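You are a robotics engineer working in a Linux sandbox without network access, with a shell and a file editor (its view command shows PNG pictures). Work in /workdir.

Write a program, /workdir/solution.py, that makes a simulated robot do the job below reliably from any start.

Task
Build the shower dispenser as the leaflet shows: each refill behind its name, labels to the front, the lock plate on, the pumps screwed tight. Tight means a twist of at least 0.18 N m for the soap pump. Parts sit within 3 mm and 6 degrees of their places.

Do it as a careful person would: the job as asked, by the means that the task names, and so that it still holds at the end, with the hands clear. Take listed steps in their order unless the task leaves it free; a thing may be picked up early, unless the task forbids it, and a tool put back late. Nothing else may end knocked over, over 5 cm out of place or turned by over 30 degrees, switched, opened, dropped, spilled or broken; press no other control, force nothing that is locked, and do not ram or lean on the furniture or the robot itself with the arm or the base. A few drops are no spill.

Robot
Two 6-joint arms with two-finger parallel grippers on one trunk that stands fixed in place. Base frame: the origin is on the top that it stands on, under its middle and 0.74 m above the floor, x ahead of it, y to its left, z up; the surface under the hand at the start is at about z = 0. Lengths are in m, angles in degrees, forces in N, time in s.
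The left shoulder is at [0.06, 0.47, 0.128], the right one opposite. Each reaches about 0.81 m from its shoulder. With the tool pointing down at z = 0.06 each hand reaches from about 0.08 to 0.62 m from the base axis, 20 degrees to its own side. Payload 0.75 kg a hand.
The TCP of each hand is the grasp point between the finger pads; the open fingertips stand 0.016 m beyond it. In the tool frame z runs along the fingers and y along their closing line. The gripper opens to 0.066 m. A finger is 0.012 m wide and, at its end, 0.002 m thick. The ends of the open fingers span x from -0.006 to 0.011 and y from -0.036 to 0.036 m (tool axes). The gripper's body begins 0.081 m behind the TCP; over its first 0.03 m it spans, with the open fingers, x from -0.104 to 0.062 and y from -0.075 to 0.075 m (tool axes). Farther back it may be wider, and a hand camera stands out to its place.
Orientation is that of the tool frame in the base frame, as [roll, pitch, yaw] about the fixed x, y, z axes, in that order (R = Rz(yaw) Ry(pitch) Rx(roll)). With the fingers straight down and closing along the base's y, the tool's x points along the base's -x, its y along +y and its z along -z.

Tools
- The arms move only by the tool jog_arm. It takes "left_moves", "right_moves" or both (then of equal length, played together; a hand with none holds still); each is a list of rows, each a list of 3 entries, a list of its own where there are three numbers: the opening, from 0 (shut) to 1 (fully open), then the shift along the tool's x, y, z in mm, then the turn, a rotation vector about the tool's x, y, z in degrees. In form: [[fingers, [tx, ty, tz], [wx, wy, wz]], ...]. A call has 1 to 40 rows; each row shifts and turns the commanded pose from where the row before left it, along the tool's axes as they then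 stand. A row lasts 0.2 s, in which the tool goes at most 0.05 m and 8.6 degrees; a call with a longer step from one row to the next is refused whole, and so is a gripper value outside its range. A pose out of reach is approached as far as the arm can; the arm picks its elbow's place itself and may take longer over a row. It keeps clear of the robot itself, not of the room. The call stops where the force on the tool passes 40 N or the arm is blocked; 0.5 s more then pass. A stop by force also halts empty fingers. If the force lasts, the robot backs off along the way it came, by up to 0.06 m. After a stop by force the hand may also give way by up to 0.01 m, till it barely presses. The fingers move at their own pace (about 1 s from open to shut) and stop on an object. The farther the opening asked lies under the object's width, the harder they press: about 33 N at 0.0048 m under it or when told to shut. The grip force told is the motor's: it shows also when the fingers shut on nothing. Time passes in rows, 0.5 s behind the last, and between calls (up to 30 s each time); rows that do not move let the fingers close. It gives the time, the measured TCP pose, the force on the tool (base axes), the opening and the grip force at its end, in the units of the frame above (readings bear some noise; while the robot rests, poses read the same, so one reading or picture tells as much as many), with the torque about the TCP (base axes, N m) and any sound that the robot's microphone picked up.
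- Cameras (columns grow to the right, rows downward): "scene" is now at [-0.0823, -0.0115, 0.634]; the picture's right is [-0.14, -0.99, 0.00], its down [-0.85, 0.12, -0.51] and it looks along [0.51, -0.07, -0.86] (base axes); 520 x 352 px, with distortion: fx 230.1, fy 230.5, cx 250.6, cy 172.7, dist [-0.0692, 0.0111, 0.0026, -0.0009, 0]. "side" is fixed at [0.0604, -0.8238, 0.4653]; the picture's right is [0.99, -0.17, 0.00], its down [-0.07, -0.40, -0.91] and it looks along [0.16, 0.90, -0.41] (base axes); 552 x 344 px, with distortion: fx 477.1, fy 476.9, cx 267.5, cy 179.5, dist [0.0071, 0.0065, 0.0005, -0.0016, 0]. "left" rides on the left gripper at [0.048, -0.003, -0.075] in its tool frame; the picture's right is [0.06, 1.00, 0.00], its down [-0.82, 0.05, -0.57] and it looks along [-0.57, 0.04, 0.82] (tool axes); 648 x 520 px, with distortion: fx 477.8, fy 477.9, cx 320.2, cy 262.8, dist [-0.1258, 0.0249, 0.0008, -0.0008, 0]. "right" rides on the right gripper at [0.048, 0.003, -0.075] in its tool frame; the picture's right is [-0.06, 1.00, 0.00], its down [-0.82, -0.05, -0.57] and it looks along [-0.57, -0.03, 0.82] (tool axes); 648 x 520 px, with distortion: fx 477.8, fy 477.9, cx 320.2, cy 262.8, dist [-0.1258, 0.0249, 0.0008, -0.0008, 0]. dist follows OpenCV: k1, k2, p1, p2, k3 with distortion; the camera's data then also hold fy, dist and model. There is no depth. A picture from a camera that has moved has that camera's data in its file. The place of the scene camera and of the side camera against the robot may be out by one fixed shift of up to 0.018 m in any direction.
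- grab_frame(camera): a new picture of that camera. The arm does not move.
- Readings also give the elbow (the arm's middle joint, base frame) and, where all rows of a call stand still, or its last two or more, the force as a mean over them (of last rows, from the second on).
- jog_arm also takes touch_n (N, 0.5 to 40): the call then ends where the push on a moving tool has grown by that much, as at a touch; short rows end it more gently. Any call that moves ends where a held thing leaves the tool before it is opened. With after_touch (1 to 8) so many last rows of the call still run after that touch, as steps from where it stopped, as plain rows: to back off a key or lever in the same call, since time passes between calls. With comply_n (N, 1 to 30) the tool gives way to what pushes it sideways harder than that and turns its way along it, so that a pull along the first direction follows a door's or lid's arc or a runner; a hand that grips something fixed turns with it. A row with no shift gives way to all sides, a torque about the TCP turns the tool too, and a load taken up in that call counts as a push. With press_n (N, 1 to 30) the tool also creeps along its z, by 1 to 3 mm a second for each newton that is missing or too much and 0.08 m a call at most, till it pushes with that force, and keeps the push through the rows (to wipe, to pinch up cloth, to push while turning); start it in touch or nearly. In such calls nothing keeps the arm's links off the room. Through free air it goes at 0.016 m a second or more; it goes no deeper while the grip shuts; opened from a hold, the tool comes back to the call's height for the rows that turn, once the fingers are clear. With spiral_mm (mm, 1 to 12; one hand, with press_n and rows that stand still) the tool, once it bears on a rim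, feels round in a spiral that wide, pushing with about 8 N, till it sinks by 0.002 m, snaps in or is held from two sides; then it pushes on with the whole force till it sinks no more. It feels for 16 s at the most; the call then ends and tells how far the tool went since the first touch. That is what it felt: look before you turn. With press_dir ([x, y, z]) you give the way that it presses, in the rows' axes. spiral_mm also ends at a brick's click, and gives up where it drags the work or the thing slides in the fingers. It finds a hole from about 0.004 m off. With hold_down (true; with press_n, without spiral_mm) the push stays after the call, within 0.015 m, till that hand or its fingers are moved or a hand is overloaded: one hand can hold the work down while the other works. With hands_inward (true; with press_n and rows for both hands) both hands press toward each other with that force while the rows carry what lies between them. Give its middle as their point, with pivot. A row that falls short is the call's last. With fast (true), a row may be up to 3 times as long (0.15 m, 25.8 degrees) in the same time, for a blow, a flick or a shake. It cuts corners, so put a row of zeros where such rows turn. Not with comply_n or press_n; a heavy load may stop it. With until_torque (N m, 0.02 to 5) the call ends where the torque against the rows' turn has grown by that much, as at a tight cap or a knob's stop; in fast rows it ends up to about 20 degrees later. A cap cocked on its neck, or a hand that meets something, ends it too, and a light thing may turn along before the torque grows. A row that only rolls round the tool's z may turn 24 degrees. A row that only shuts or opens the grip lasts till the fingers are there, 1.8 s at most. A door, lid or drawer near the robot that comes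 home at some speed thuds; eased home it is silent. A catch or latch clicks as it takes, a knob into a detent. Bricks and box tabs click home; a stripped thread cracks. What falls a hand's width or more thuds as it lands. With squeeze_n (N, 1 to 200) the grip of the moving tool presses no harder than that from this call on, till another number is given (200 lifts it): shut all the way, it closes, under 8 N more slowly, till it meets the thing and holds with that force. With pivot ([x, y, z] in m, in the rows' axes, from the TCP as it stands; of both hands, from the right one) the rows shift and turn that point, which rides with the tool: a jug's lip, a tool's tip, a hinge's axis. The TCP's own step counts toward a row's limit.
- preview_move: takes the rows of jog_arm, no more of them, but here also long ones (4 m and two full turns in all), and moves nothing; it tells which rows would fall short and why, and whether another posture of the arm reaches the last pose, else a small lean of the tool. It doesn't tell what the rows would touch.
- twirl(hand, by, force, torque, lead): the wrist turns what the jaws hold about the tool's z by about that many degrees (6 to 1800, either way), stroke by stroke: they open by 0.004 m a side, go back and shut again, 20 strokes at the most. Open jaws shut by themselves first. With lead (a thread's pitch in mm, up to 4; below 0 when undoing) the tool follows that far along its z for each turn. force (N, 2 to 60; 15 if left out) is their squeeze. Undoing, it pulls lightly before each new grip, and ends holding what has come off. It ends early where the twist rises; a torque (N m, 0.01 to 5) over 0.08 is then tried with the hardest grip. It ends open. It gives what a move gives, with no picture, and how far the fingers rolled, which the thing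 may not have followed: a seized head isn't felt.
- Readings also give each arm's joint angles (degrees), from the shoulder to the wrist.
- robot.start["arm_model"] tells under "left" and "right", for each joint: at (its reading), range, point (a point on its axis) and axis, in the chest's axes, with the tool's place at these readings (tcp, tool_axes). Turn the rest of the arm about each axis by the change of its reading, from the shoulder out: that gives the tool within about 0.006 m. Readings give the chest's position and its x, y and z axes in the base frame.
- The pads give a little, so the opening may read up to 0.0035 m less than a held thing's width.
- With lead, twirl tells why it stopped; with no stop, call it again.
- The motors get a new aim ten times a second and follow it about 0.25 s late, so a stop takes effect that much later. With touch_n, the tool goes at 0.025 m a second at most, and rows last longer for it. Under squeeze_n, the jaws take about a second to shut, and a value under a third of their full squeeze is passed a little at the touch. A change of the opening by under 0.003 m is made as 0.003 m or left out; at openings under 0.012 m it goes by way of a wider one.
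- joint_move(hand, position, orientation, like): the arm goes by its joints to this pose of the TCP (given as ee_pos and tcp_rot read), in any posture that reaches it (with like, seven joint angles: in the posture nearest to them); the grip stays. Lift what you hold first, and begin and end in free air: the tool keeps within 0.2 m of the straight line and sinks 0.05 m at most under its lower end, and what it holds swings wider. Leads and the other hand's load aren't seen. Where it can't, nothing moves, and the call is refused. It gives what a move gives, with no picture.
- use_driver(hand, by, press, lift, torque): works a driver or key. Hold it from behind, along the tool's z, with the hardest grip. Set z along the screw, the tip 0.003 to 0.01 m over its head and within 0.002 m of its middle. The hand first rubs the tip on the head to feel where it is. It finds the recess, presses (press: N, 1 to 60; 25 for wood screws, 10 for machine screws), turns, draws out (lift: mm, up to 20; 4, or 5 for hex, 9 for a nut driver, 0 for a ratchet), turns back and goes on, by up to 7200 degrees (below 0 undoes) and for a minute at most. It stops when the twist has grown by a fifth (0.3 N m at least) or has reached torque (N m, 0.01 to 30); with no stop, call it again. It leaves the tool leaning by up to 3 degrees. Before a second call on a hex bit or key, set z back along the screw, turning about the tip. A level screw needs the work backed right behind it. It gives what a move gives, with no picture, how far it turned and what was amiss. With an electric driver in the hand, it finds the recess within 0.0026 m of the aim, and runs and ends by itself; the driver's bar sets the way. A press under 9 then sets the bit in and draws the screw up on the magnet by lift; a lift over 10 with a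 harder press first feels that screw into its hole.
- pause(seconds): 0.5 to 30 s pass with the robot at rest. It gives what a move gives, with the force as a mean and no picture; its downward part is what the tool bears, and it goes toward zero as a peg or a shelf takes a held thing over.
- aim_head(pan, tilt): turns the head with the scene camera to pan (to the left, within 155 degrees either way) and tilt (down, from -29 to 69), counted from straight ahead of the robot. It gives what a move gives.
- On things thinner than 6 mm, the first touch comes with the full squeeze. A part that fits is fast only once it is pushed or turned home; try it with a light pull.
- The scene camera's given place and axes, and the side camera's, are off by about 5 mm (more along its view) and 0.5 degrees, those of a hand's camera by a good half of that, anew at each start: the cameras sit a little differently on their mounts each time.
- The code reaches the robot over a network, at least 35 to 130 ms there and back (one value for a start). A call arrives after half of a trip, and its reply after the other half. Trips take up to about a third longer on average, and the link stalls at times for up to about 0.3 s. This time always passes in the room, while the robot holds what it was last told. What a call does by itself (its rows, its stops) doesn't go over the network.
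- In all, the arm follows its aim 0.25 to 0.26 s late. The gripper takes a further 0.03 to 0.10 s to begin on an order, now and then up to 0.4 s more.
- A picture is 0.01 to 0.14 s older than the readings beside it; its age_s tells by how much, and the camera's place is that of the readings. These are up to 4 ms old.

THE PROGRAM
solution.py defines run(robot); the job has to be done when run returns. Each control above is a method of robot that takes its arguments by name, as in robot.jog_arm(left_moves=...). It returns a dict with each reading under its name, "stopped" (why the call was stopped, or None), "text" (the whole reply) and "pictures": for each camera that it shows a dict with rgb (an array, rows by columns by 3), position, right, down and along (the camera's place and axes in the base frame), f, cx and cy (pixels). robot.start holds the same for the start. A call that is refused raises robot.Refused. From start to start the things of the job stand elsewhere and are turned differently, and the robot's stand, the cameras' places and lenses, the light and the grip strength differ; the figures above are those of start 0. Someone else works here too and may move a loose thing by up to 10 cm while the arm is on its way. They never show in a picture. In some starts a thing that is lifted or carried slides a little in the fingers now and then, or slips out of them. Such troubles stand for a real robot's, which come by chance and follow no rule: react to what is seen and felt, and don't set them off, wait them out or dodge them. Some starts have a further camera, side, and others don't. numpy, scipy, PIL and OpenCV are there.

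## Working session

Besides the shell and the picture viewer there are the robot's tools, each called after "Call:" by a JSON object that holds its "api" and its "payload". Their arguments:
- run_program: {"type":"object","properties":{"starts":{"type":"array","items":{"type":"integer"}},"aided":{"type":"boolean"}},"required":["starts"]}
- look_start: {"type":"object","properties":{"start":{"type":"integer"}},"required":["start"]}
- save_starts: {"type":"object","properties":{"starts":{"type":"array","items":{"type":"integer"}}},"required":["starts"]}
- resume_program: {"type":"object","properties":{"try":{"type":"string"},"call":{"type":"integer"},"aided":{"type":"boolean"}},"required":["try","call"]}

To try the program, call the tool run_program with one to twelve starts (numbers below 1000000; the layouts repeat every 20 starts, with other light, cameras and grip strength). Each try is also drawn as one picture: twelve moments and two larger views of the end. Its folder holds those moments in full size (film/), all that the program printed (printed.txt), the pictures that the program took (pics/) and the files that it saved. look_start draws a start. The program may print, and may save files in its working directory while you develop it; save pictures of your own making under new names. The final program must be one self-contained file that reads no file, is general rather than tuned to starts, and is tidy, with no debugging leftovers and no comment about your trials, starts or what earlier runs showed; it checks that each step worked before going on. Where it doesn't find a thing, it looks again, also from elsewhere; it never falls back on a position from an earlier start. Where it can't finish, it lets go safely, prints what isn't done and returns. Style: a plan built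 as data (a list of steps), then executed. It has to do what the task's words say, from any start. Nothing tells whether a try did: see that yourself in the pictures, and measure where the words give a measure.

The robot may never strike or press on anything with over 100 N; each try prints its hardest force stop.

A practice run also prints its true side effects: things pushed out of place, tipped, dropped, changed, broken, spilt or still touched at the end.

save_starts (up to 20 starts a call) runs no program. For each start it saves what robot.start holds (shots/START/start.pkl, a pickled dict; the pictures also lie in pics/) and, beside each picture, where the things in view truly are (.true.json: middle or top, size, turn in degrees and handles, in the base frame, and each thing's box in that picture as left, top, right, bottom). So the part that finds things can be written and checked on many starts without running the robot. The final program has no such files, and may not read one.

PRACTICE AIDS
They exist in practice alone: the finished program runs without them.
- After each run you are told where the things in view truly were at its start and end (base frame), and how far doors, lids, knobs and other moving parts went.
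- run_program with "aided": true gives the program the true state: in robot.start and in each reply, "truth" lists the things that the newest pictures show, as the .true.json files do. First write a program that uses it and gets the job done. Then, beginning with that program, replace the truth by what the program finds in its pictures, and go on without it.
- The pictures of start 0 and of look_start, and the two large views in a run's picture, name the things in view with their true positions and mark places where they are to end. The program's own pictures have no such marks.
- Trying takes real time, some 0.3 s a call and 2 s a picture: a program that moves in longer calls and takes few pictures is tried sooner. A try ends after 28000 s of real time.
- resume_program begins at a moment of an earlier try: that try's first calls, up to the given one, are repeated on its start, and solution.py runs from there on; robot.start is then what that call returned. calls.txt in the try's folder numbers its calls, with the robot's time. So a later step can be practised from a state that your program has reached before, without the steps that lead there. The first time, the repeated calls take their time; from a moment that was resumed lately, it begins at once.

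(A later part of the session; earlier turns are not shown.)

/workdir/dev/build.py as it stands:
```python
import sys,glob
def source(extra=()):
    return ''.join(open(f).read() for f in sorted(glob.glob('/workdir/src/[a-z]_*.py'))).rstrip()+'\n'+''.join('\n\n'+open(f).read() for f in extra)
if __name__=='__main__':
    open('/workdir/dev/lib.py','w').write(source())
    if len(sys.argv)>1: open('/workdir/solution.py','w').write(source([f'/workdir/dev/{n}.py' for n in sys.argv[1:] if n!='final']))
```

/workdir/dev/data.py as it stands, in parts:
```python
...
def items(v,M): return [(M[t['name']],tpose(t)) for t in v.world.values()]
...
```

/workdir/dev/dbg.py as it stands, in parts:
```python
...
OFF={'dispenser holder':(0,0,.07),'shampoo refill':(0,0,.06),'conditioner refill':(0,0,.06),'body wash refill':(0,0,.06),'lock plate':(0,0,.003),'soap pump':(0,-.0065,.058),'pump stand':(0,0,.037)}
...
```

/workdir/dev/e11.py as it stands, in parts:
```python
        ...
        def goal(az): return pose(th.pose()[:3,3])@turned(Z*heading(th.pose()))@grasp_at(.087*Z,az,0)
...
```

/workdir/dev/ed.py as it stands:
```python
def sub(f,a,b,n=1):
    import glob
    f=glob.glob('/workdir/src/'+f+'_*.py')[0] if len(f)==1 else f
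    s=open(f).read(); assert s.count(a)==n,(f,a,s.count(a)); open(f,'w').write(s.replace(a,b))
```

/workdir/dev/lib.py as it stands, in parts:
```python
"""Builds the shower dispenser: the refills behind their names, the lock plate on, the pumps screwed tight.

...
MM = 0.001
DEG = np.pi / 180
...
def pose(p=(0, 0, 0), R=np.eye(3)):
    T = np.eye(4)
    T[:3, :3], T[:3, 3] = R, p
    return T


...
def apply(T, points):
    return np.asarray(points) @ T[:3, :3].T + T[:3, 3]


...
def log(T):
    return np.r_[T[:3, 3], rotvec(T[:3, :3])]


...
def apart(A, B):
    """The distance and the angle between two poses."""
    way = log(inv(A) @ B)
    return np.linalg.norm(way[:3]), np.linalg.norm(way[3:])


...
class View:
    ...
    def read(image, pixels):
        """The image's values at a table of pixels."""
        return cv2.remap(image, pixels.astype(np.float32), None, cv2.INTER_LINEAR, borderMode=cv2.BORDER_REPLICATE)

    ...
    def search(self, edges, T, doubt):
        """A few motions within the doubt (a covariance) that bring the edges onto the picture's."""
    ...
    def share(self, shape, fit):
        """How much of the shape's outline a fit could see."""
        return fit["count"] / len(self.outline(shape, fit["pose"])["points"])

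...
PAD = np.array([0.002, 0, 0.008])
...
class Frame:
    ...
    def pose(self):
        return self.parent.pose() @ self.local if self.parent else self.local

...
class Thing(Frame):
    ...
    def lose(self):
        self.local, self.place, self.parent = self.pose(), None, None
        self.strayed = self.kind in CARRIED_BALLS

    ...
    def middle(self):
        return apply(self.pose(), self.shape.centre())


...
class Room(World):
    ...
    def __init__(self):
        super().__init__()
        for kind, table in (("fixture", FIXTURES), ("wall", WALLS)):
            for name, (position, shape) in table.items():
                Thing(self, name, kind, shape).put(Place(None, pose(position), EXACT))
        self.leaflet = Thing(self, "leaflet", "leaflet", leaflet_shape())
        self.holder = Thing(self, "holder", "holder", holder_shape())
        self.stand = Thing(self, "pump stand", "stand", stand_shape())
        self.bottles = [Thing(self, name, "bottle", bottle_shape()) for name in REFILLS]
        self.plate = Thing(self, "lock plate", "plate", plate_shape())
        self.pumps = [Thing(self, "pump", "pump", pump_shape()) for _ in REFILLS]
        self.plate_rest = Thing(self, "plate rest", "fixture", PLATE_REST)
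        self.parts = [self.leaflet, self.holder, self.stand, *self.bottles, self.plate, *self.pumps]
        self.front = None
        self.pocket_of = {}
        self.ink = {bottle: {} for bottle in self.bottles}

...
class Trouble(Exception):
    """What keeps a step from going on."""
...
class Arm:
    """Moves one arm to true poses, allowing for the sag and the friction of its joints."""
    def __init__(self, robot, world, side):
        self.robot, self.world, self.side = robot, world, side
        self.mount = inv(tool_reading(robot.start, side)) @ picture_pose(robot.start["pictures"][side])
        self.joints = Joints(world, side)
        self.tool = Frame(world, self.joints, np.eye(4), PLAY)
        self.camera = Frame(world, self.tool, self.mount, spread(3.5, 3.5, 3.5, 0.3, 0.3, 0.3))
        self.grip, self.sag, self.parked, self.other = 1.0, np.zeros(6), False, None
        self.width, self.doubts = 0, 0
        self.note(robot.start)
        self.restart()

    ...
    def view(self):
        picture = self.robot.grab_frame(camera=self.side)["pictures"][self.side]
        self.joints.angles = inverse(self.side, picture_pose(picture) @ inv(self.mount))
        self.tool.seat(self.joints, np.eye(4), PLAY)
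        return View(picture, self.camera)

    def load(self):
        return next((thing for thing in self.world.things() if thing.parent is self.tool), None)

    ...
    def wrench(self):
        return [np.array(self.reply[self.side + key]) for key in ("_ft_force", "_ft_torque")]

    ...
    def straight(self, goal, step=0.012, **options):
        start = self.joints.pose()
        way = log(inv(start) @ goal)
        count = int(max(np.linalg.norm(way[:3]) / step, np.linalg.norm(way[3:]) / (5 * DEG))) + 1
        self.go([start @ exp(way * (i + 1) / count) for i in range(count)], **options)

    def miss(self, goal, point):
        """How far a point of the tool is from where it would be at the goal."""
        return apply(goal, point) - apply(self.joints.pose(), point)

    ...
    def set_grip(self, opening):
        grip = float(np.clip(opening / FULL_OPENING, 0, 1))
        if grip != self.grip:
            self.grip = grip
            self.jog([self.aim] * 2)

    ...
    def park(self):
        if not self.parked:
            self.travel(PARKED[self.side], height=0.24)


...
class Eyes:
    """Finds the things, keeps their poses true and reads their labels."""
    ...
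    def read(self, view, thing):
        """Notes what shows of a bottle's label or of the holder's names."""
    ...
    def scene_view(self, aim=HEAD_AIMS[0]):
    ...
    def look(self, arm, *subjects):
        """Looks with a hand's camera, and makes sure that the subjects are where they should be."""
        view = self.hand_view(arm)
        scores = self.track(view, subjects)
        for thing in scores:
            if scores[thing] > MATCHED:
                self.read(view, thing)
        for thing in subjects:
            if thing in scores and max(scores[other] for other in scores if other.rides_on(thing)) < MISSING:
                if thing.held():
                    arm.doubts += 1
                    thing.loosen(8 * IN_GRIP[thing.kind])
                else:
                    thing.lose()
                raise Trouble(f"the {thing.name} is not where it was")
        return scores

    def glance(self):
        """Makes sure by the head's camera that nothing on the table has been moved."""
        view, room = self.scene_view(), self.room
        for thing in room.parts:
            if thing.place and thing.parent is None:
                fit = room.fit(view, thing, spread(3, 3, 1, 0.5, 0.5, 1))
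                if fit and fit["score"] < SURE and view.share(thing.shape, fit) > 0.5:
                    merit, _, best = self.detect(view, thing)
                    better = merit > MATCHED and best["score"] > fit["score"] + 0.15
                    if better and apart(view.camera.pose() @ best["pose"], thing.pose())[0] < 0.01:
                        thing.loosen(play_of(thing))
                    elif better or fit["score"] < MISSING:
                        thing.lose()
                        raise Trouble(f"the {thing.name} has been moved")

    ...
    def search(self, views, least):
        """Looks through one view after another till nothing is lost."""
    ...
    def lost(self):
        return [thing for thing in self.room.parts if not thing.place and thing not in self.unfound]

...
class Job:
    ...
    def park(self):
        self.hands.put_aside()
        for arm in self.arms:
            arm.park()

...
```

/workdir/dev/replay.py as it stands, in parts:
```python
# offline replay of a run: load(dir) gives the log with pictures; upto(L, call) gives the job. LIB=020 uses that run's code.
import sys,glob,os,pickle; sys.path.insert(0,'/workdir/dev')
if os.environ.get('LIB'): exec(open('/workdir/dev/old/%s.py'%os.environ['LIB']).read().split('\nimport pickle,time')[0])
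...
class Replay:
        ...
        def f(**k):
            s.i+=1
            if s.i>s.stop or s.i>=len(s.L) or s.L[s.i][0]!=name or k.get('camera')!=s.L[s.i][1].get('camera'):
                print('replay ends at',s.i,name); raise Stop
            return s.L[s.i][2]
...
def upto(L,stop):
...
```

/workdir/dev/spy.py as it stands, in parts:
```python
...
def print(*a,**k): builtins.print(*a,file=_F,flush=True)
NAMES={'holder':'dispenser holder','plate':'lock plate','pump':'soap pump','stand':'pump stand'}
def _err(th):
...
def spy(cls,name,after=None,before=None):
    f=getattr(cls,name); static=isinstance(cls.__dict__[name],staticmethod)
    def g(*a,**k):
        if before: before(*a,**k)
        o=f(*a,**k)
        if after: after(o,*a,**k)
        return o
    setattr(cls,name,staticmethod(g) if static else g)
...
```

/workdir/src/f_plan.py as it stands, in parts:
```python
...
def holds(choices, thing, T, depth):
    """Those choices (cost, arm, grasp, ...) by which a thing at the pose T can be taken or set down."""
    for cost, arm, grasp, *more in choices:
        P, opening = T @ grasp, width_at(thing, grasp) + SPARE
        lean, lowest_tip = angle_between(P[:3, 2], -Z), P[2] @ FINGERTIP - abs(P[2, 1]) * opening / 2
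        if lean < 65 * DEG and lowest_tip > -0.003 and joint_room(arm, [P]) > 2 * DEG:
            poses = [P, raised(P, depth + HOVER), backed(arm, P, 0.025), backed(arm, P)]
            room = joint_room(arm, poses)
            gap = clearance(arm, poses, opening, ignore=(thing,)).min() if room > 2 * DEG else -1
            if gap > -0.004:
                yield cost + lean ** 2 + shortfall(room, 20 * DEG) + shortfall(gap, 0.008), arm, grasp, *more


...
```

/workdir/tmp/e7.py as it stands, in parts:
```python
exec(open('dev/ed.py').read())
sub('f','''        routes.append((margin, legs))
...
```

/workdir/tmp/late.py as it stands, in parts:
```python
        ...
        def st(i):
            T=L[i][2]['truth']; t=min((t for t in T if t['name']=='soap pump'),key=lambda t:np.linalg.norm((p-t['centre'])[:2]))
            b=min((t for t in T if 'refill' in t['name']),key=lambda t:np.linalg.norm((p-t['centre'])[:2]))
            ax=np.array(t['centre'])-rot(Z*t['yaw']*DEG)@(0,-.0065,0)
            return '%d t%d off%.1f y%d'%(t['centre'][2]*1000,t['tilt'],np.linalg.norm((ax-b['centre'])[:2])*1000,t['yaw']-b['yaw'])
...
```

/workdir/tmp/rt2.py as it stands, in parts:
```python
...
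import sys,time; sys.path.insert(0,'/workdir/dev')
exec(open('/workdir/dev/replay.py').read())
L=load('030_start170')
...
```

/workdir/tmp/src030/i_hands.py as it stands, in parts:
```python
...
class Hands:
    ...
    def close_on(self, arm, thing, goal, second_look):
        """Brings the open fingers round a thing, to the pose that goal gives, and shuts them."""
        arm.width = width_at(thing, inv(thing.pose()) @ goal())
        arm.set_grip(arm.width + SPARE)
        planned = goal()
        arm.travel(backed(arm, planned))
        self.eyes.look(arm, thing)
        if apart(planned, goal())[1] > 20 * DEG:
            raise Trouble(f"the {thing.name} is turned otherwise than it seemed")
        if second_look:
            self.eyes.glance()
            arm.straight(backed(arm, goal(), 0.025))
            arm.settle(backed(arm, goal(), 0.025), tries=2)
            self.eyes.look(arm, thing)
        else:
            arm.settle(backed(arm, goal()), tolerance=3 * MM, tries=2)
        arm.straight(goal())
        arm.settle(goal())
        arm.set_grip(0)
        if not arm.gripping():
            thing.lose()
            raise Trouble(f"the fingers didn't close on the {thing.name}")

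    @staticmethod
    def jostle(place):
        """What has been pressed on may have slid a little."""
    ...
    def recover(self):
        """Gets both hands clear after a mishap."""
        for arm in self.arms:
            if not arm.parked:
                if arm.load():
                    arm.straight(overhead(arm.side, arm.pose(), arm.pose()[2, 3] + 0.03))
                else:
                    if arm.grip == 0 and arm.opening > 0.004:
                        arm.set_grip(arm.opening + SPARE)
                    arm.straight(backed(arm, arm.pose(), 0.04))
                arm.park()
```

```bash
cd /workdir; export OMP_NUM_THREADS=1 OPENBLAS_NUM_THREADS=1; awk '/^#/{n=substr($1,2)+0} n>=114&&n<=205' runs/031_start180/spy.txt | cut -c1-200; ls runs/031_start180/v1[1-9]*; python - <<'E'
import pickle,numpy as np
L=pickle.load(open('/workdir/runs/031_start180/log.pkl','rb'))
for i in list(range(123,141))+list(range(182,200)):
    n,k,o=L[i]
    if n=='jog_arm':
        s='left' if 'left_moves' in k else 'right'
        r=k[s+'_moves']
        print(i,s,len(r),'grip %.2f'%r[0][0],np.round(np.sum([x[1] for x in r],0),1),o[s+'_ee_pos'],o[s+'_tcp_rot'],o[s+'_ft_force'],o[s+'_ft_torque'],o[s+'_opening'],o[s+'_joint angles'],(o['stopped'] or '')[:30])
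    else:
        print(i,n,[ (t['name'][:5],t['centre'],t['yaw'],t.get('tilt')) for t in o.get('truth',[]) if 'refill' in t['name']])
E
```

```text
#114   see lock  0.74 *condi 0.77{0.2 -0.8 0.2 0.3 t0/0} pump 0.83
#114   picked 0.0476 in hand [0.3  0.64 0.02 0.42 0.18 0.03]
#114  set_down conditioner on holder [343.6  -84.69  13.93]
  # 115 jog_arm STOP stopped in row 7 (left hand): the held thing left the tool; the commanded pose is now the measured one
  # 115 heard: thud
put the conditioner behind its name: the conditioner slipped out of the fingers
#118   detect conditioner 0.69 (None, array([177.36, 197.74,  28.35]), '', 89)
#121   see lock  0.94 body  0.11 holde 0.95
#121   detect conditioner+ 0.74 (None, array([164.43, 187.74,  24.44]), 'askew', 91)
#123   see holde 0.72 body  0.14 pump  0.24 pump 0.92 pump 0.93 shamp 0.89 *condi 0.91{-0.3 -3.0 0.4 1.1 t91/90} lock  0.73 pump 0.96
#123  pick conditioner left tilt 60
#128   see *condi 0.79{0.5 -2.2 0.7 -0.2 t90/90} body  0.02
#133   see *condi 0.86{0.5 -2.2 0.6 -0.0 t90/90} body  0.14
  # 136 jog_arm STOP stopped in row 2 (left hand): the force on the tool passed its limit at 46 N (the readings are from after the stop); the commanded pose is now the measured one
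put the conditioner behind its name: stopped in row 2 (left hand): the force on the tool passed its limit at 46 N (the readings are from after the stop); the commanded pose is now the measured one
#140  pick conditioner left tilt 60
#143   see *condi 0.82{0.5 -2.2 0.7 -0.1 t90/90} body  0.03
#147   see *condi 0.86{0.5 -2.2 0.6 -0.0 t90/90} body  0.11
  # 150 jog_arm STOP stopped in row 2 (left hand): the force on the tool passed its limit at 48 N (the readings are from after the stop); the commanded pose is now the measured one
put the conditioner behind its name: stopped in row 2 (left hand): the force on the tool passed its limit at 48 N (the readings are from after the stop); the commanded pose is now the measured one
#154  pick conditioner left tilt 60
#157   see *condi 0.81{0.5 -2.2 0.6 -0.1 t90/90} body  0.08
#160   see *condi 0.85{0.5 -2.1 0.6 -0.0 t90/90} body  0.17
  # 163 jog_arm STOP stopped in row 2 (left hand): the force on the tool passed its limit at 46 N (the readings are from after the stop); the commanded pose is now the measured one
put the conditioner behind its name: stopped in row 2 (left hand): the force on the tool passed its limit at 46 N (the readings are from after the stop); the commanded pose is now the measured one
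#167  pick conditioner left tilt 60
#170   see *condi 0.81{0.5 -2.1 0.6 -0.1 t90/90} body  0.08
#175   see *condi 0.86{0.5 -2.1 0.6 -0.0 t90/90} body  0.17
  # 178 jog_arm STOP stopped in row 2 (left hand): the force on the tool passed its limit at 44 N (the readings are from after the stop); the commanded pose is now the measured one
put the conditioner behind its name: stopped in row 2 (left hand): the force on the tool passed its limit at 44 N (the readings are from after the stop); the commanded pose is now the measured one
#182  pick conditioner left tilt 60
#185   see *condi 0.82{0.5 -2.1 0.6 -0.0 t90/90} body  0.08
#188   see *condi 0.85{0.5 -2.1 0.6 -0.0 t90/90} body  0.14
#198   see body  0.01 *condi 0.88{0.6 -1.2 1.0 8.5 t76/76}
#198 SLID conditioner [ 0.06  0.47 -0.2 ] 14
#200   see *condi 0.91{0.8 -0.8 0.8 7.4 t75/75} body  0.00
#200   picked 0.0207 in hand [ -0.53 -28.53   5.05 -15.12   0.1   -1.13]
#200  set_down conditioner on None [240. 280.   0.]
#204   see *condi 0.84{1.8 -0.2 0.5 -0.0 t6/7}
#204 SLID conditioner [-0.01 -0.28 -0.45] 6
#205   detect body wash 0.81 (None, array([170.98,  72.  ,  58.64]), '', 1)
put the conditioner behind its name: the body wash has been moved
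runs/031_start180/v114.jpg
runs/031_start180/v121.jpg
runs/031_start180/v123.jpg
runs/031_start180/v128.jpg
runs/031_start180/v133.jpg
runs/031_start180/v143.jpg
runs/031_start180/v147.jpg
runs/031_start180/v157.jpg
runs/031_start180/v160.jpg
runs/031_start180/v170.jpg
runs/031_start180/v175.jpg
runs/031_start180/v185.jpg
runs/031_start180/v188.jpg
runs/031_start180/v198.jpg
123 grab_frame [('shamp', [0.33, -0.162, 0.074], 81.0, 0), ('condi', [0.164, 0.189, 0.024], -138.0, 90), ('body ', [0.126, 0.097, 0.06], -59.0, 0)]
124 left 2 grip 0.59 [0. 0. 0.] [0.1606, 0.3305, 0.0772] [-166.9, 27.5, 93.4] [0.6, 0.7, 1.1] [-0.08, 0.04, -0.09] 0.039 [18.6, -30.5, 0.0, 154.3, 34.0, 63.6, -88.8] 
125 left 8 grip 0.59 [-76.7 109.1 -76.1] [0.2845, 0.2939, 0.1518] [-166.3, 26.6, 94.4] [-5.0, 1.8, -1.6] [-0.13, -0.07, 0.02] 0.039 [17.9, -11.4, 0.0, 122.6, 30.7, 74.7, -80.8] 
126 left 29 grip 0.59 [ 27.7  43.3 -40.3] [0.1067, 0.1271, 0.1605] [-177.3, 32.0, -136.0] [0.3, 7.0, -1.8] [-0.05, -0.01, -0.13] 0.039 [95.0, 12.2, 0.0, 93.0, -22.7, 97.6, 139.8] 
127 left 5 grip 0.59 [46.1  6.4 76.5] [0.1026, 0.126, 0.073] [-177.5, 31.2, -135.8] [0.1, -1.8, 2.4] [0.11, -0.02, -0.08] 0.039 [95.2, 18.5, 0.0, 101.5, -21.8, 83.6, 145.7] 
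128 grab_frame [('shamp', [0.33, -0.162, 0.074], 81.0, 0), ('condi', [0.164, 0.189, 0.024], -138.0, 90), ('body ', [0.141, 0.075, 0.06], -52.0, 0)]
129 grab_frame [('shamp', [0.33, -0.162, 0.074], 81.0, 0), ('condi', [0.164, 0.189, 0.024], -138.0, 90), ('body ', [0.141, 0.075, 0.06], -52.0, 0)]
130 left 4 grip 0.59 [-9.4 -2.3 21.4] [0.1166, 0.1377, 0.0537] [-177.9, 31.2, -137.6] [-1.8, -4.9, -3.4] [-0.12, 0.04, 0.05] 0.039 [93.6, 18.2, 0.0, 106.3, -23.1, 78.6, 144.7] 
131 left 2 grip 0.59 [ 3.4  2.5 -2.1] [0.1167, 0.1376, 0.0537] [-178.0, 31.2, -137.7] [1.1, -7.2, -1.4] [0.08, -0.01, 0.06] 0.039 [93.5, 18.2, 0.0, 106.3, -23.1, 78.5, 144.6] 
132 left 2 grip 0.59 [ 0.7  0.9 -0.2] [0.1149, 0.1375, 0.0538] [-178.1, 31.2, -138.1] [0.0, -3.4, -1.6] [-0.14, 0.01, 0.08] 0.039 [93.8, 18.2, 0.0, 106.3, -23.1, 78.5, 144.5] 
133 grab_frame [('shamp', [0.33, -0.162, 0.074], 81.0, 0), ('condi', [0.164, 0.189, 0.024], -138.0, 90), ('body ', [0.146, 0.074, 0.06], -52.0, 0)]
134 left 4 grip 0.59 [-0.3  0.6 31.9] [0.1196, 0.1343, 0.0474] [-174.8, 29.8, -137.2] [-6.8, -2.0, 23.2] [-1.62, -0.74, -0.27] 0.039 [93.7, 17.6, 0.0, 108.4, -24.9, 74.5, 146.3] 
135 left 2 grip 0.59 [-0.8  5.3 11. ] [0.1193, 0.1346, 0.0469] [-174.6, 29.4, -137.2] [-7.9, -4.5, 35.1] [-2.43, -1.14, -0.4] 0.039 [93.7, 17.3, 0.0, 108.7, -24.9, 73.9, 146.3] 
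136 left 2 grip 0.59 [-1.4  3.8 10.7] [0.1195, 0.1345, 0.047] [-174.6, 29.4, -137.2] [-0.3, -0.3, 0.3] [-0.06, -0.02, -0.07] 0.039 [93.7, 17.3, 0.0, 108.7, -24.9, 73.9, 146.3] stopped in row 2 (left hand): 
137 left 5 grip 0.59 [ -1.2   7.2 -26.1] [0.1084, 0.1367, 0.0639] [-178.9, 30.4, -137.8] [0.4, 0.9, -5.7] [-0.15, -0.08, 0.03] 0.039 [94.1, 17.3, 0.0, 105.1, -21.5, 80.5, 144.0] 
138 left 13 grip 0.59 [-125.5  -36.  -245.9] [0.1154, 0.0998, 0.3452] [-171.0, 26.1, -137.5] [0.7, 8.3, -6.0] [-0.08, 0.0, 0.03] 0.039 [94.2, 14.1, 0.0, 52.8, -29.3, 122.7, 120.5] 
139 left 29 grip 0.59 [-222.9  174.2   83.6] [0.3311, 0.3921, 0.3597] [179.5, 0.7, 166.3] [5.4, -2.8, 5.1] [0.02, -0.09, 0.12] 0.039 [16.4, -9.9, 0.0, 75.1, -0.6, 114.1, 2.4] 
140 left 5 grip 0.59 [ 2.6 -5.7 79.8] [0.3303, 0.3924, 0.2792] [178.2, 1.1, 165.9] [6.6, 0.0, 4.9] [-0.01, 0.1, -0.09] 0.039 [17.3, -14.8, 0.0, 96.0, -1.8, 97.8, 2.9] 
182 left 5 grip 0.59 [ 0.5 -5.8 76.5] [0.3286, 0.393, 0.2799] [178.0, 1.0, 166.3] [5.6, -0.7, 3.6] [0.03, 0.08, -0.1] 0.039 [17.5, -15.0, 0.0, 96.1, -2.1, 98.0, 3.5] 
183 left 29 grip 0.59 [ 194.5 -152.3  -99.7] [0.1006, 0.13, 0.2817] [-176.4, 31.2, -136.3] [1.5, 7.2, -4.5] [-0.05, -0.02, -0.12] 0.039 [96.1, 9.2, 0.0, 73.6, -25.5, 117.2, 130.9] 
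184 left 10 grip 0.59 [100.3   5.8 183.7] [0.1054, 0.1285, 0.0759] [-177.1, 30.6, -137.5] [-0.2, -0.4, 2.6] [0.08, 0.08, -0.02] 0.039 [95.1, 17.0, 0.0, 103.1, -22.5, 82.2, 144.3] 
185 grab_frame [('shamp', [0.33, -0.162, 0.074], 81.0, 0), ('condi', [0.164, 0.189, 0.024], -138.0, 90), ('body ', [0.155, 0.071, 0.06], -52.0, 0)]
186 grab_frame [('shamp', [0.33, -0.162, 0.074], 81.0, 0), ('condi', [0.164, 0.189, 0.024], -138.0, 90), ('body ', [0.155, 0.071, 0.06], -52.0, 0)]
187 left 4 grip 0.59 [ 0.   2.4 25.8] [0.1146, 0.1387, 0.0534] [-177.8, 30.8, -137.4] [-1.2, -2.2, 3.0] [0.11, 0.04, 0.0] 0.039 [93.8, 17.8, 0.0, 106.8, -22.9, 78.1, 145.0] 
188 grab_frame [('shamp', [0.33, -0.162, 0.074], 81.0, 0), ('condi', [0.164, 0.189, 0.024], -138.0, 90), ('body ', [0.155, 0.071, 0.06], -52.0, 0)]
189 left 4 grip 0.59 [ 0.2  0.6 24.8] [0.1213, 0.1416, 0.036] [-176.6, 30.0, -137.5] [-2.8, -2.7, 10.3] [-0.66, -0.33, -0.22] 0.039 [93.0, 18.4, 0.0, 109.6, -24.1, 73.4, 145.9] 
190 left 2 grip 0.59 [-1.5  1.7  3.6] [0.1219, 0.1411, 0.0352] [-176.1, 29.9, -137.4] [-4.5, -6.0, 12.0] [-0.89, -0.4, -0.33] 0.039 [93.0, 18.4, 0.0, 109.9, -24.5, 72.9, 146.2] 
191 left 2 grip 0.59 [-2.1  2.6  3.1] [0.1232, 0.148, 0.031] [-177.5, 30.8, -138.4] [-3.1, -5.0, 9.8] [-0.55, -0.34, -0.12] 0.039 [92.8, 18.6, 0.0, 110.8, -24.5, 72.9, 145.6] 
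192 left 2 grip 0.59 [ 1.6 -4.5 -3.9] [0.1231, 0.1484, 0.0314] [-177.8, 30.9, -138.5] [-4.4, 2.9, 6.7] [-0.51, -0.4, -0.12] 0.039 [92.8, 18.7, 0.0, 110.7, -24.3, 73.2, 145.4] 
193 left 2 grip 0.59 [ 0.1 -1.7 -1. ] [0.1232, 0.1483, 0.0314] [-177.9, 30.9, -138.5] [-2.9, 3.7, 3.3] [-0.37, -0.14, -0.06] 0.039 [92.7, 18.7, 0.0, 110.7, -24.2, 73.2, 145.3] 
194 left 2 grip 0.59 [ 0.  -1.3 -0.7] [0.1255, 0.1473, 0.0314] [-177.8, 30.8, -138.1] [-2.2, 5.7, 5.1] [-0.46, -0.21, -0.17] 0.039 [92.3, 18.8, 0.0, 110.5, -24.3, 73.2, 145.3] 
195 left 2 grip 0.59 [ 1.2  0.7 -6.3] [0.1251, 0.147, 0.0313] [-177.8, 30.6, -138.0] [-1.7, -0.6, 0.0] [-0.23, -0.19, 0.09] 0.039 [92.3, 18.8, 0.0, 110.4, -24.1, 73.1, 145.3] 
196 left 2 grip 0.00 [0. 0. 0.] [0.125, 0.1472, 0.0315] [-178.0, 30.6, -138.1] [-1.0, 4.1, -0.3] [-0.18, -0.03, -0.01] 0.0207 [92.3, 18.8, 0.0, 110.4, -24.0, 73.2, 145.2] 
197 left 7 grip 0.00 [-32.2  -0.5 -55.3] [0.123, 0.1502, 0.0902] [-179.4, 30.9, -138.8] [-0.1, 1.7, -6.4] [-0.22, 0.04, -0.03] 0.0207 [92.3, 12.7, 0.0, 106.4, -22.5, 83.3, 140.4] 
198 grab_frame [('shamp', [0.33, -0.162, 0.074], 81.0, 0), ('condi', [0.161, 0.19, 0.07], 31.0, 76), ('body ', [0.169, 0.074, 0.06], -56.0, 0)]
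199 left 4 grip 0.00 [-17.2  -0.6 -27.5] [0.1235, 0.1503, 0.1212] [-179.3, 31.1, -138.6] [-0.8, -0.3, -7.3] [-0.24, 0.08, 0.03] 0.0207 [92.3, 10.1, 0.0, 103.6, -22.4, 88.5, 138.5] 
```

```bash
cd /workdir; export OMP_NUM_THREADS=1 OPENBLAS_NUM_THREADS=1; mkdir -p tmp/st; cat > tmp/st1.py <<'E'
# replays a run: scores of the things on the table in hand views, and the miss at each settle
import sys; sys.path.insert(0,'/workdir/dev')
exec(open('/workdir/dev/replay.py').read())
name=sys.argv[1]
L=load(name)
F=open(f'/workdir/tmp/st/{name}.txt','w')
NAMES={'holder':'dispenser holder','plate':'lock plate','pump':'soap pump','stand':'pump stand'}
def err(th,i):
    n=NAMES.get(th.kind,th.name+' refill'); ts=[t for t in (L[i][2].get('truth') or []) if t['name']==n]
    return min([np.linalg.norm(apply(th.pose(),OFF[n])-t['centre'])/MM for t in ts],default=-1)
_t=Eyes.track
def track(s,view,doubted=()):
    o=_t(s,view,doubted)
    if view.camera is not s.head:
        for t,v in o.items():
            if t.parent is None and t not in doubted and v<0.5:
                fit=s.room.fit(view,t)
                if fit: print('LOW',s.robot.i,t.name.replace(' ','_'),'%.2f %.2f %.2f'%(v,fit['score'],view.share(t.shape,fit)),fit['count'],'%.0f'%err(t,s.robot.i),'dist %.2f'%np.linalg.norm(t.middle()-view.camera.pose()[:3,3]),file=F,flush=True)
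    return o
Eyes.track=track
_s=Arm.settle
def settle(s,goal,point=PAD,tolerance=1.2*MM,tries=6):
    m=s.miss(goal,point); f=s.wrench()[0]; i=s.robot.i
    fr=sys._getframe(1)
    try: _s(s,goal,point,tolerance,tries)
    finally: print('MISS',i,fr.f_code.co_name,tries,'%.1f'%(np.linalg.norm(m)/MM),'along %.1f'%(m@goal[:3,2]/MM),'force %.1f'%(-f@goal[:3,2]),'after %.1f'%(np.linalg.norm(s.miss(goal,point))/MM),file=F,flush=True)
Arm.settle=settle
upto(L,1e9)
E
ls runs | grep ^031 | (nohup xargs -P2 -n1 python tmp/st1.py > tmp/st.log 2>&1; echo done >> tmp/st.log) & sleep 570; tail -3 tmp/st.log; ls tmp/st
```

```text
The conditioner pump is screwed on by 728 degrees, with 0.38 N m.
The shampoo pump is screwed on by 727 degrees, with 0.36 N m.
The dispenser is built.
031_start172.txt
031_start173.txt
031_start174.txt
031_start175.txt
031_start176.txt
031_start177.txt
031_start178.txt
031_start179.txt
031_start180.txt
031_start183.txt
```

```bash
cd /workdir; while ! grep -q ^done tmp/st.log; do sleep 5; done; grep -c "replay ends" tmp/st.log; grep LOW tmp/st/* | sed 's/tmp.st.031_start//' | sort -k4 -n | head -80; echo; grep "MISS.*close_on 6" tmp/st/* | sed 's/tmp.st.031_start//' | sort -k5 -n -r | head -25; grep -c "MISS.*close_on 6" tmp/st/* | tr '\n' ' '; echo; grep "MISS.*close_on 2" tmp/st/* | sed 's/tmp.st.031_start//' | sort -k5 -n -r | head -8;  grep "MISS.*set_down" tmp/st/* | sed 's/tmp.st.031_start//' | sort -k5 -n -r | head -8
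```

```text
0
180.txt:LOW 200 body_wash 0.00 0.00 0.29 37 94 dist 0.16
180.txt:LOW 198 body_wash 0.01 0.17 0.52 65 94 dist 0.14
190.txt:LOW 48 pump_stand 0.01 0.01 0.23 35 8 dist 0.56
180.txt:LOW 128 body_wash 0.02 0.02 0.67 82 95 dist 0.16
180.txt:LOW 143 body_wash 0.03 0.03 0.68 83 96 dist 0.16
178.txt:LOW 274 pump_stand 0.04 0.22 0.43 66 2 dist 0.44
172.txt:LOW 452 pump_stand 0.08 0.05 0.40 54 2 dist 0.34
180.txt:LOW 157 body_wash 0.08 0.08 0.66 80 95 dist 0.16
180.txt:LOW 170 body_wash 0.08 0.08 0.67 83 96 dist 0.16
180.txt:LOW 185 body_wash 0.08 0.08 0.67 83 97 dist 0.16
176.txt:LOW 368 pump_stand 0.09 0.08 0.46 71 3 dist 0.39
172.txt:LOW 454 pump_stand 0.10 0.03 0.40 54 2 dist 0.34
177.txt:LOW 485 pump_stand 0.10 0.10 0.25 35 9 dist 0.39
178.txt:LOW 85 pump_stand 0.11 0.11 0.19 29 3 dist 0.70
180.txt:LOW 121 body_wash 0.11 0.10 1.00 143 78 dist 0.31
180.txt:LOW 147 body_wash 0.11 0.11 0.51 62 96 dist 0.14
174.txt:LOW 433 pump_stand 0.14 0.14 0.47 71 5 dist 0.37
174.txt:LOW 547 pump_stand 0.14 0.14 0.28 43 6 dist 0.31
180.txt:LOW 123 body_wash 0.14 0.15 0.69 83 78 dist 0.25
180.txt:LOW 133 body_wash 0.14 0.14 0.53 64 95 dist 0.14
180.txt:LOW 188 body_wash 0.14 0.14 0.50 61 97 dist 0.14
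183.txt:LOW 400 pump_stand 0.15 0.32 0.49 75 4 dist 0.38
174.txt:LOW 121 pump_stand 0.16 0.17 0.57 85 4 dist 0.69
174.txt:LOW 130 pump_stand 0.16 0.16 0.33 48 4 dist 0.67
177.txt:LOW 445 pump_stand 0.16 0.17 0.37 51 13 dist 0.35
180.txt:LOW 416 pump_stand 0.16 0.16 0.29 42 2 dist 0.47
180.txt:LOW 160 body_wash 0.17 0.17 0.52 63 95 dist 0.14
180.txt:LOW 175 body_wash 0.17 0.17 0.52 63 96 dist 0.14
180.txt:LOW 433 pump_stand 0.17 0.17 0.30 43 2 dist 0.47
190.txt:LOW 83 pump_stand 0.17 0.17 0.21 32 7 dist 0.35
178.txt:LOW 164 pump_stand 0.18 0.18 0.24 35 1 dist 0.33
178.txt:LOW 293 pump_stand 0.19 0.20 0.53 80 2 dist 0.44
190.txt:LOW 91 pump_stand 0.19 0.19 0.22 34 6 dist 0.35
178.txt:LOW 81 pump_stand 0.20 0.20 0.40 61 3 dist 0.32
190.txt:LOW 44 pump_stand 0.21 0.19 0.68 104 8 dist 0.57
174.txt:LOW 126 pump_stand 0.22 0.21 0.59 85 4 dist 0.68
177.txt:LOW 23 pump_stand 0.22 0.21 0.40 61 2 dist 0.51
175.txt:LOW 47 pump_stand 0.23 0.28 0.59 91 6 dist 0.74
177.txt:LOW 25 pump_stand 0.23 0.23 0.30 45 2 dist 0.48
178.txt:LOW 127 pump_stand 0.23 0.23 0.39 60 1 dist 0.37
180.txt:LOW 123 pump_stand 0.24 0.22 0.57 73 3 dist 0.75
174.txt:LOW 167 pump_stand 0.25 0.25 0.27 42 3 dist 0.55
185.txt:LOW 52 holder 0.25 0.25 0.10 41 1 dist 0.33
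190.txt:LOW 461 holder 0.25 0.19 0.31 93 2 dist 0.30
174.txt:LOW 186 pump_stand 0.26 0.26 0.38 58 3 dist 0.41
178.txt:LOW 309 pump_stand 0.26 0.25 0.24 36 2 dist 0.43
183.txt:LOW 197 pump_stand 0.26 0.25 0.31 47 6 dist 0.41
190.txt:LOW 41 pump_stand 0.26 0.22 0.69 105 8 dist 0.59
183.txt:LOW 261 pump_stand 0.27 0.27 0.19 29 6 dist 0.34
172.txt:LOW 476 pump_stand 0.28 0.29 0.50 68 2 dist 0.31
176.txt:LOW 109 pump_stand 0.28 0.28 0.43 65 5 dist 0.38
174.txt:LOW 180 pump_stand 0.29 0.29 0.35 53 3 dist 0.41
174.txt:LOW 420 pump_stand 0.29 0.26 0.46 70 5 dist 0.37
183.txt:LOW 305 pump_stand 0.29 0.29 0.20 31 5 dist 0.43
174.txt:LOW 163 pump_stand 0.30 0.30 0.35 53 3 dist 0.37
176.txt:LOW 148 pump_stand 0.30 0.30 0.31 45 5 dist 0.33
176.txt:LOW 76 pump_stand 0.30 0.31 0.46 70 6 dist 0.34
178.txt:LOW 311 pump_stand 0.30 0.30 0.28 42 2 dist 0.44
190.txt:LOW 38 pump_stand 0.30 0.30 0.28 43 9 dist 0.68
190.txt:LOW 458 holder 0.30 0.27 0.36 106 2 dist 0.31
174.txt:LOW 542 pump_stand 0.31 0.30 0.53 80 6 dist 0.32
174.txt:LOW 115 pump_stand 0.32 0.32 0.40 61 4 dist 0.30
175.txt:LOW 394 holder 0.32 0.32 0.23 50 8 dist 0.20
190.txt:LOW 465 holder 0.32 0.38 0.29 85 2 dist 0.32
183.txt:LOW 200 pump_stand 0.33 0.33 0.55 84 6 dist 0.44
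190.txt:LOW 106 pump_stand 0.33 0.33 0.39 60 6 dist 0.36
172.txt:LOW 503 holder 0.34 0.34 0.32 59 1 dist 0.23
174.txt:LOW 209 pump_stand 0.34 0.46 0.35 50 5 dist 0.38
180.txt:LOW 45 pump_stand 0.34 0.34 0.23 35 3 dist 0.68
175.txt:LOW 378 pump 0.35 0.35 0.25 36 5 dist 0.44
183.txt:LOW 264 pump_stand 0.35 0.33 0.49 75 6 dist 0.36
172.txt:LOW 499 holder 0.36 0.36 0.19 41 0 dist 0.20
174.txt:LOW 42 holder 0.36 0.36 0.08 34 4 dist 0.28
175.txt:LOW 390 pump 0.36 0.37 0.25 37 5 dist 0.44
178.txt:LOW 579 holder 0.36 0.52 0.37 100 3 dist 0.30
180.txt:LOW 507 pump_stand 0.36 0.37 0.40 61 2 dist 0.41
185.txt:LOW 449 pump_stand 0.36 0.36 0.48 73 2 dist 0.35
175.txt:LOW 39 pump_stand 0.37 0.41 0.60 93 5 dist 0.79
178.txt:LOW 472 pump_stand 0.37 0.32 0.53 81 4 dist 0.37
190.txt:LOW 387 pump_stand 0.37 0.39 0.47 71 3 dist 0.36

180.txt:MISS 134 close_on 6 20.2 along 19.0 force 23.3 after 19.8
180.txt:MISS 148 close_on 6 20.1 along 18.5 force 24.3 after 19.1
180.txt:MISS 176 close_on 6 20.0 along 18.4 force 23.7 after 19.3
180.txt:MISS 161 close_on 6 18.8 along 17.7 force 21.4 after 18.8
179.txt:MISS 401 close_on 6 8.0 along 7.7 force 3.9 after 0.8
180.txt:MISS 189 close_on 6 7.0 along 6.1 force 10.9 after 1.3
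174.txt:MISS 80 close_on 6 6.2 along 5.0 force 1.0 after 1.9
172.txt:MISS 277 close_on 6 6.1 along 6.0 force -0.5 after 0.7
172.txt:MISS 264 close_on 6 5.9 along 5.8 force -3.6 after 0.9
183.txt:MISS 344 close_on 6 5.8 along 5.7 force 2.7 after 1.0
190.txt:MISS 405 close_on 6 5.6 along -5.3 force 3.0 after 1.0
179.txt:MISS 441 close_on 6 5.4 along 4.7 force 3.0 after 0.9
180.txt:MISS 452 close_on 6 5.1 along 4.7 force -0.3 after 0.6
178.txt:MISS 410 close_on 6 5.1 along -5.0 force 1.6 after 1.9
179.txt:MISS 565 close_on 6 4.9 along -4.8 force 1.8 after 2.1
179.txt:MISS 465 close_on 6 4.8 along 4.7 force 0.5 after 1.0
176.txt:MISS 234 close_on 6 4.8 along -4.8 force 2.0 after 1.4
173.txt:MISS 388 close_on 6 4.8 along 4.6 force -2.6 after 0.8
178.txt:MISS 388 close_on 6 4.7 along -4.3 force 2.1 after 0.6
183.txt:MISS 429 close_on 6 4.5 along 4.0 force 3.0 after 0.4
183.txt:MISS 115 close_on 6 4.4 along 1.5 force 2.9 after 0.8
180.txt:MISS 409 close_on 6 4.4 along 4.3 force 2.7 after 2.1
172.txt:MISS 418 close_on 6 4.4 along -4.0 force 0.5 after 0.8
173.txt:MISS 56 close_on 6 4.2 along 4.2 force 2.5 after 1.1
183.txt:MISS 440 close_on 6 4.0 along 3.7 force 1.7 after 1.5
tmp/st/031_start172.txt:20 tmp/st/031_start173.txt:24 tmp/st/031_start174.txt:24 tmp/st/031_start175.txt:21 tmp/st/031_start176.txt:22 tmp/st/031_start177.txt:19 tmp/st/031_start178.txt:24 tmp/st/031_start179.txt:22 tmp/st/031_start180.txt:25 tmp/st/031_start183.txt:23 tmp/st/031_start185.txt:20 tmp/st/031_start190.txt:21 
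173.txt:MISS 386 close_on 2 10.9 along 9.8 force -2.8 after 2.5
177.txt:MISS 259 close_on 2 6.3 along 6.2 force 2.7 after 2.1
173.txt:MISS 428 close_on 2 6.1 along 5.9 force -1.9 after 3.6
179.txt:MISS 542 close_on 2 6.0 along -5.1 force 2.5 after 3.6
179.txt:MISS 438 close_on 2 6.0 along -1.1 force 1.1 after 1.9
172.txt:MISS 261 close_on 2 6.0 along -1.4 force -2.5 after 3.4
173.txt:MISS 556 close_on 2 5.9 along 4.0 force 0.6 after 3.0
180.txt:MISS 451 close_on 2 5.7 along 5.6 force -0.5 after 5.7
174.txt:MISS 267 set_down 6 13.2 along -12.9 force 1.4 after 1.3
175.txt:MISS 99 set_down 6 11.5 along -11.4 force 1.0 after 3.2
173.txt:MISS 101 set_down 6 10.3 along -6.0 force -12.1 after 1.6
172.txt:MISS 233 set_down 6 9.9 along -6.6 force -2.0 after 2.0
176.txt:MISS 58 set_down 6 9.2 along 7.0 force 2.7 after 9.1
178.txt:MISS 349 set_down 6 8.9 along -7.9 force 2.5 after 0.7
179.txt:MISS 237 set_down 6 7.7 along -6.8 force -6.6 after 1.4
175.txt:MISS 460 set_down 6 7.2 along -7.2 force 1.3 after 0.7
```

```bash
cd /workdir; export OMP_NUM_THREADS=1 OPENBLAS_NUM_THREADS=1; grep LOW tmp/st/* | grep -E "shampoo|condit|body_|lock" | grep -v 180.txt | sed 's/tmp.st.031_start//' | sort -k4 -n | head -20; echo ---; python - <<'E'
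# low scores of bottles that were not the subject, before they stood in the holder, in all recent runs
import glob,re
for f in sorted(glob.glob('/workdir/runs/0[23]*_start*/spy.txt')):
    if f.split('/')[3][:3]<'024': continue
    placed=set()
    for l in open(f):
        m=re.search(r'set_down (\w{4}).* on holder',l)
        if m: placed.add(m.group(1))
        if '   see ' in l:
            for star,n,v in re.findall(r'(\*?)(shamp|condi|body ) (\d\.\d\d)',l):
                if not star and n[:4] not in placed and float(v)<0.4: print(f.split('/')[3],l.split()[0],n,v)
E
```

```text
185.txt:LOW 103 body_wash 0.47 0.53 0.27 34 0 dist 0.33
190.txt:LOW 38 conditioner 0.50 0.57 0.48 69 0 dist 0.25
---
031_start180 #121 body  0.11
031_start180 #123 body  0.14
031_start180 #128 body  0.02
031_start180 #133 body  0.14
031_start180 #143 body  0.03
031_start180 #147 body  0.11
031_start180 #157 body  0.08
031_start180 #160 body  0.17
031_start180 #170 body  0.08
031_start180 #175 body  0.17
031_start180 #185 body  0.08
031_start180 #188 body  0.14
031_start180 #198 body  0.01
031_start180 #200 body  0.00
```

```bash
cd /workdir; export OMP_NUM_THREADS=1 OPENBLAS_NUM_THREADS=1; cat > tmp/e.py <<'E'
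exec(open('dev/ed.py').read())
sub('h','''        """Looks with a hand's camera, and makes sure that the subjects are where they should be."""''',
'''        """Looks with a hand's camera, and makes sure that the subjects and loose bottles are where they should be."""''')
sub('h','''        for thing in subjects:
            if thing in scores and''','''        for thing in (*subjects, *(bottle for bottle in self.room.bottles if not bottle.parent)):
            if thing in scores and''')
sub('h','''        view, room = self.scene_view(), self.room
        for thing in room.parts:''','''        view, room, moved = self.scene_view(), self.room, []
        for thing in room.parts:''')
sub('h','''                        thing.lose()
                        raise Trouble(f"the {thing.name} has been moved")
''','''                        thing.lose()
                        moved.append(f"the {thing.name} has been moved")
        if moved:
            raise Trouble(", ".join(moved))
''')
sub('i','''        arm.straight(goal())
        arm.settle(goal())
        arm.set_grip(0)
''','''        arm.unreached.append(goal())
        arm.straight(goal())
        if np.linalg.norm(arm.miss(goal(), PAD)) > 0.013:
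            raise Trouble(f"the way to the {thing.name} is blocked")
        arm.settle(goal())
        arm.unreached.pop()
        arm.set_grip(0)
''')
sub('i','''        """Gets both hands clear after a mishap."""''','''        """Gets both hands clear after a mishap, and looks what it has shifted."""''')
sub('i','''                arm.park()

''','''                arm.park()
        self.eyes.glance()

''')
sub('g','''        self.width, self.doubts = 0, 0
''','''        self.width, self.doubts, self.unreached = 0, 0, []
''')
sub('f','''            if gap > -0.004:
                yield cost''','''            if gap > -0.004:
                cost += 1.5 * sum(np.less(apart(P, T), (0.02, 25 * DEG)).all() for T in arm.unreached)
                yield cost''')
E
python tmp/e.py; grep -n -A14 "^def holds" src/f_plan.py; tail -16 src/i_hands.py; awk 'length>120' src/*.py
```

```text
167:def holds(choices, thing, T, depth):
168-    """Those choices (cost, arm, grasp, ...) by which a thing at the pose T can be taken or set down."""
169-    for cost, arm, grasp, *more in choices:
170-        P, opening = T @ grasp, width_at(thing, grasp) + SPARE
171-        lean, lowest_tip = angle_between(P[:3, 2], -Z), P[2] @ FINGERTIP - abs(P[2, 1]) * opening / 2
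172-        if lean < 65 * DEG and lowest_tip > -0.003 and joint_room(arm, [P]) > 2 * DEG:
173-            poses = [P, raised(P, depth + HOVER), backed(arm, P, 0.025), backed(arm, P)]
174-            room = joint_room(arm, poses)
175-            gap = clearance(arm, poses, opening, ignore=(thing,)).min() if room > 2 * DEG else -1
176-            if gap > -0.004:
177-                cost += 1.5 * sum(np.less(apart(P, T), (0.02, 25 * DEG)).all() for T in arm.unreached)
178-                yield cost + lean ** 2 + shortfall(room, 20 * DEG) + shortfall(gap, 0.008), arm, grasp, *more
179-
180-
181-def plan_move(arms, thing, places, stops=()):
                self.seen_tight.add(bottle)

    def recover(self):
        """Gets both hands clear after a mishap, and looks what it has shifted."""
        for arm in self.arms:
            if not arm.parked:
                if arm.load():
                    arm.straight(overhead(arm.side, arm.pose(), arm.pose()[2, 3] + 0.03))
                else:
                    if arm.grip == 0 and arm.opening > 0.004:
                        arm.set_grip(arm.opening + SPARE)
                    arm.straight(backed(arm, arm.pose(), 0.04))
                arm.park()
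        self.eyes.glance()
```

```bash
cd /workdir; export OMP_NUM_THREADS=1 OPENBLAS_NUM_THREADS=1; cat > tmp/e.py <<'E'
exec(open('dev/ed.py').read())
sub('f','''sum(np.less(apart(P, T), (0.02, 25 * DEG)).all() for T in arm.unreached)''','''sum(np.less(apart(P, goal), (0.02, 25 * DEG)).all() for goal in arm.unreached)''')
E
python tmp/e.py; python dev/build.py; cat > tmp/t180.py <<'E'
import sys; sys.path.insert(0,'/workdir/dev')
exec(open('/workdir/dev/replay.py').read())
L=load('031_start180')
g=Eyes.glance
def glance(s):
    try: g(s); print(s.robot.i,'glance fine')
    except Trouble as t: print(s.robot.i,'glance:',t); raise
Eyes.glance=glance
job=upto(L,125)
print([t.name for t in job.eyes.lost()])
E
python tmp/t180.py; cat dev/drop.py
```

```text
57 glance fine
71 glance fine
105 glance fine
put the conditioner behind its name: the conditioner slipped out of the fingers
118 glance: the body wash has been moved
replay ends at 119 grab_frame
['body wash', 'conditioner']
# practice only: lets each kind of thing fall once or twice at a random moment of its carrying
import os,zlib
_follow=Arm.follow; _plan={}; _rng=None
DROPS={'bottle':1,'plate':1,'pump':1}
def _dropping(s,waypoints,free=True,**o):
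    global _rng
    if _rng is None: _rng=np.random.default_rng(zlib.crc32(str(s.robot.start['left_ee_pos']).encode())+SEED)
    th=s.load()
    if th is not None and DROPS.get(th.kind):
        if th not in _plan: _plan[th]=[_rng.integers(1,9) if (th.kind=='plate' or _rng.random()<.5 or sum(t.kind==th.kind for t in _plan)==2) else -1]
        _plan[th][0]-=1
        if _plan[th][0]==0:
            DROPS[th.kind]-=1
            _follow(s,list(waypoints)[:_rng.integers(1,len(waypoints)+1)],free,**o)
            print(_n(),'DROP',th.name,'at',th.pose()[:3,3]/MM)
            s.robot.jog_arm(**{s.side+'_moves':[[1,[0,0,0],[0,0,0]]]*3})
            s.robot.pause(seconds=1.5)
            try: s.jog([s.aim]*3)
            finally:
                r=s.robot.grab_frame(camera='scene')
                print(_n(),'LANDED',s.opening,[(t['name'],t['centre'],t['yaw'],t['tilt']) for t in r.get('truth',[]) if NAMES.get(th.kind,th.name) in t['name']])
            return True
    return _follow(s,waypoints,free,**o)
Arm.follow=_dropping
SEED=1
```

```bash
cd /workdir; python dev/build.py dbg spy; cp solution.py dev/old/032.py; python -c "import ast;ast.parse(open('/workdir/solution.py').read())"
```

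```text
(no output)
```

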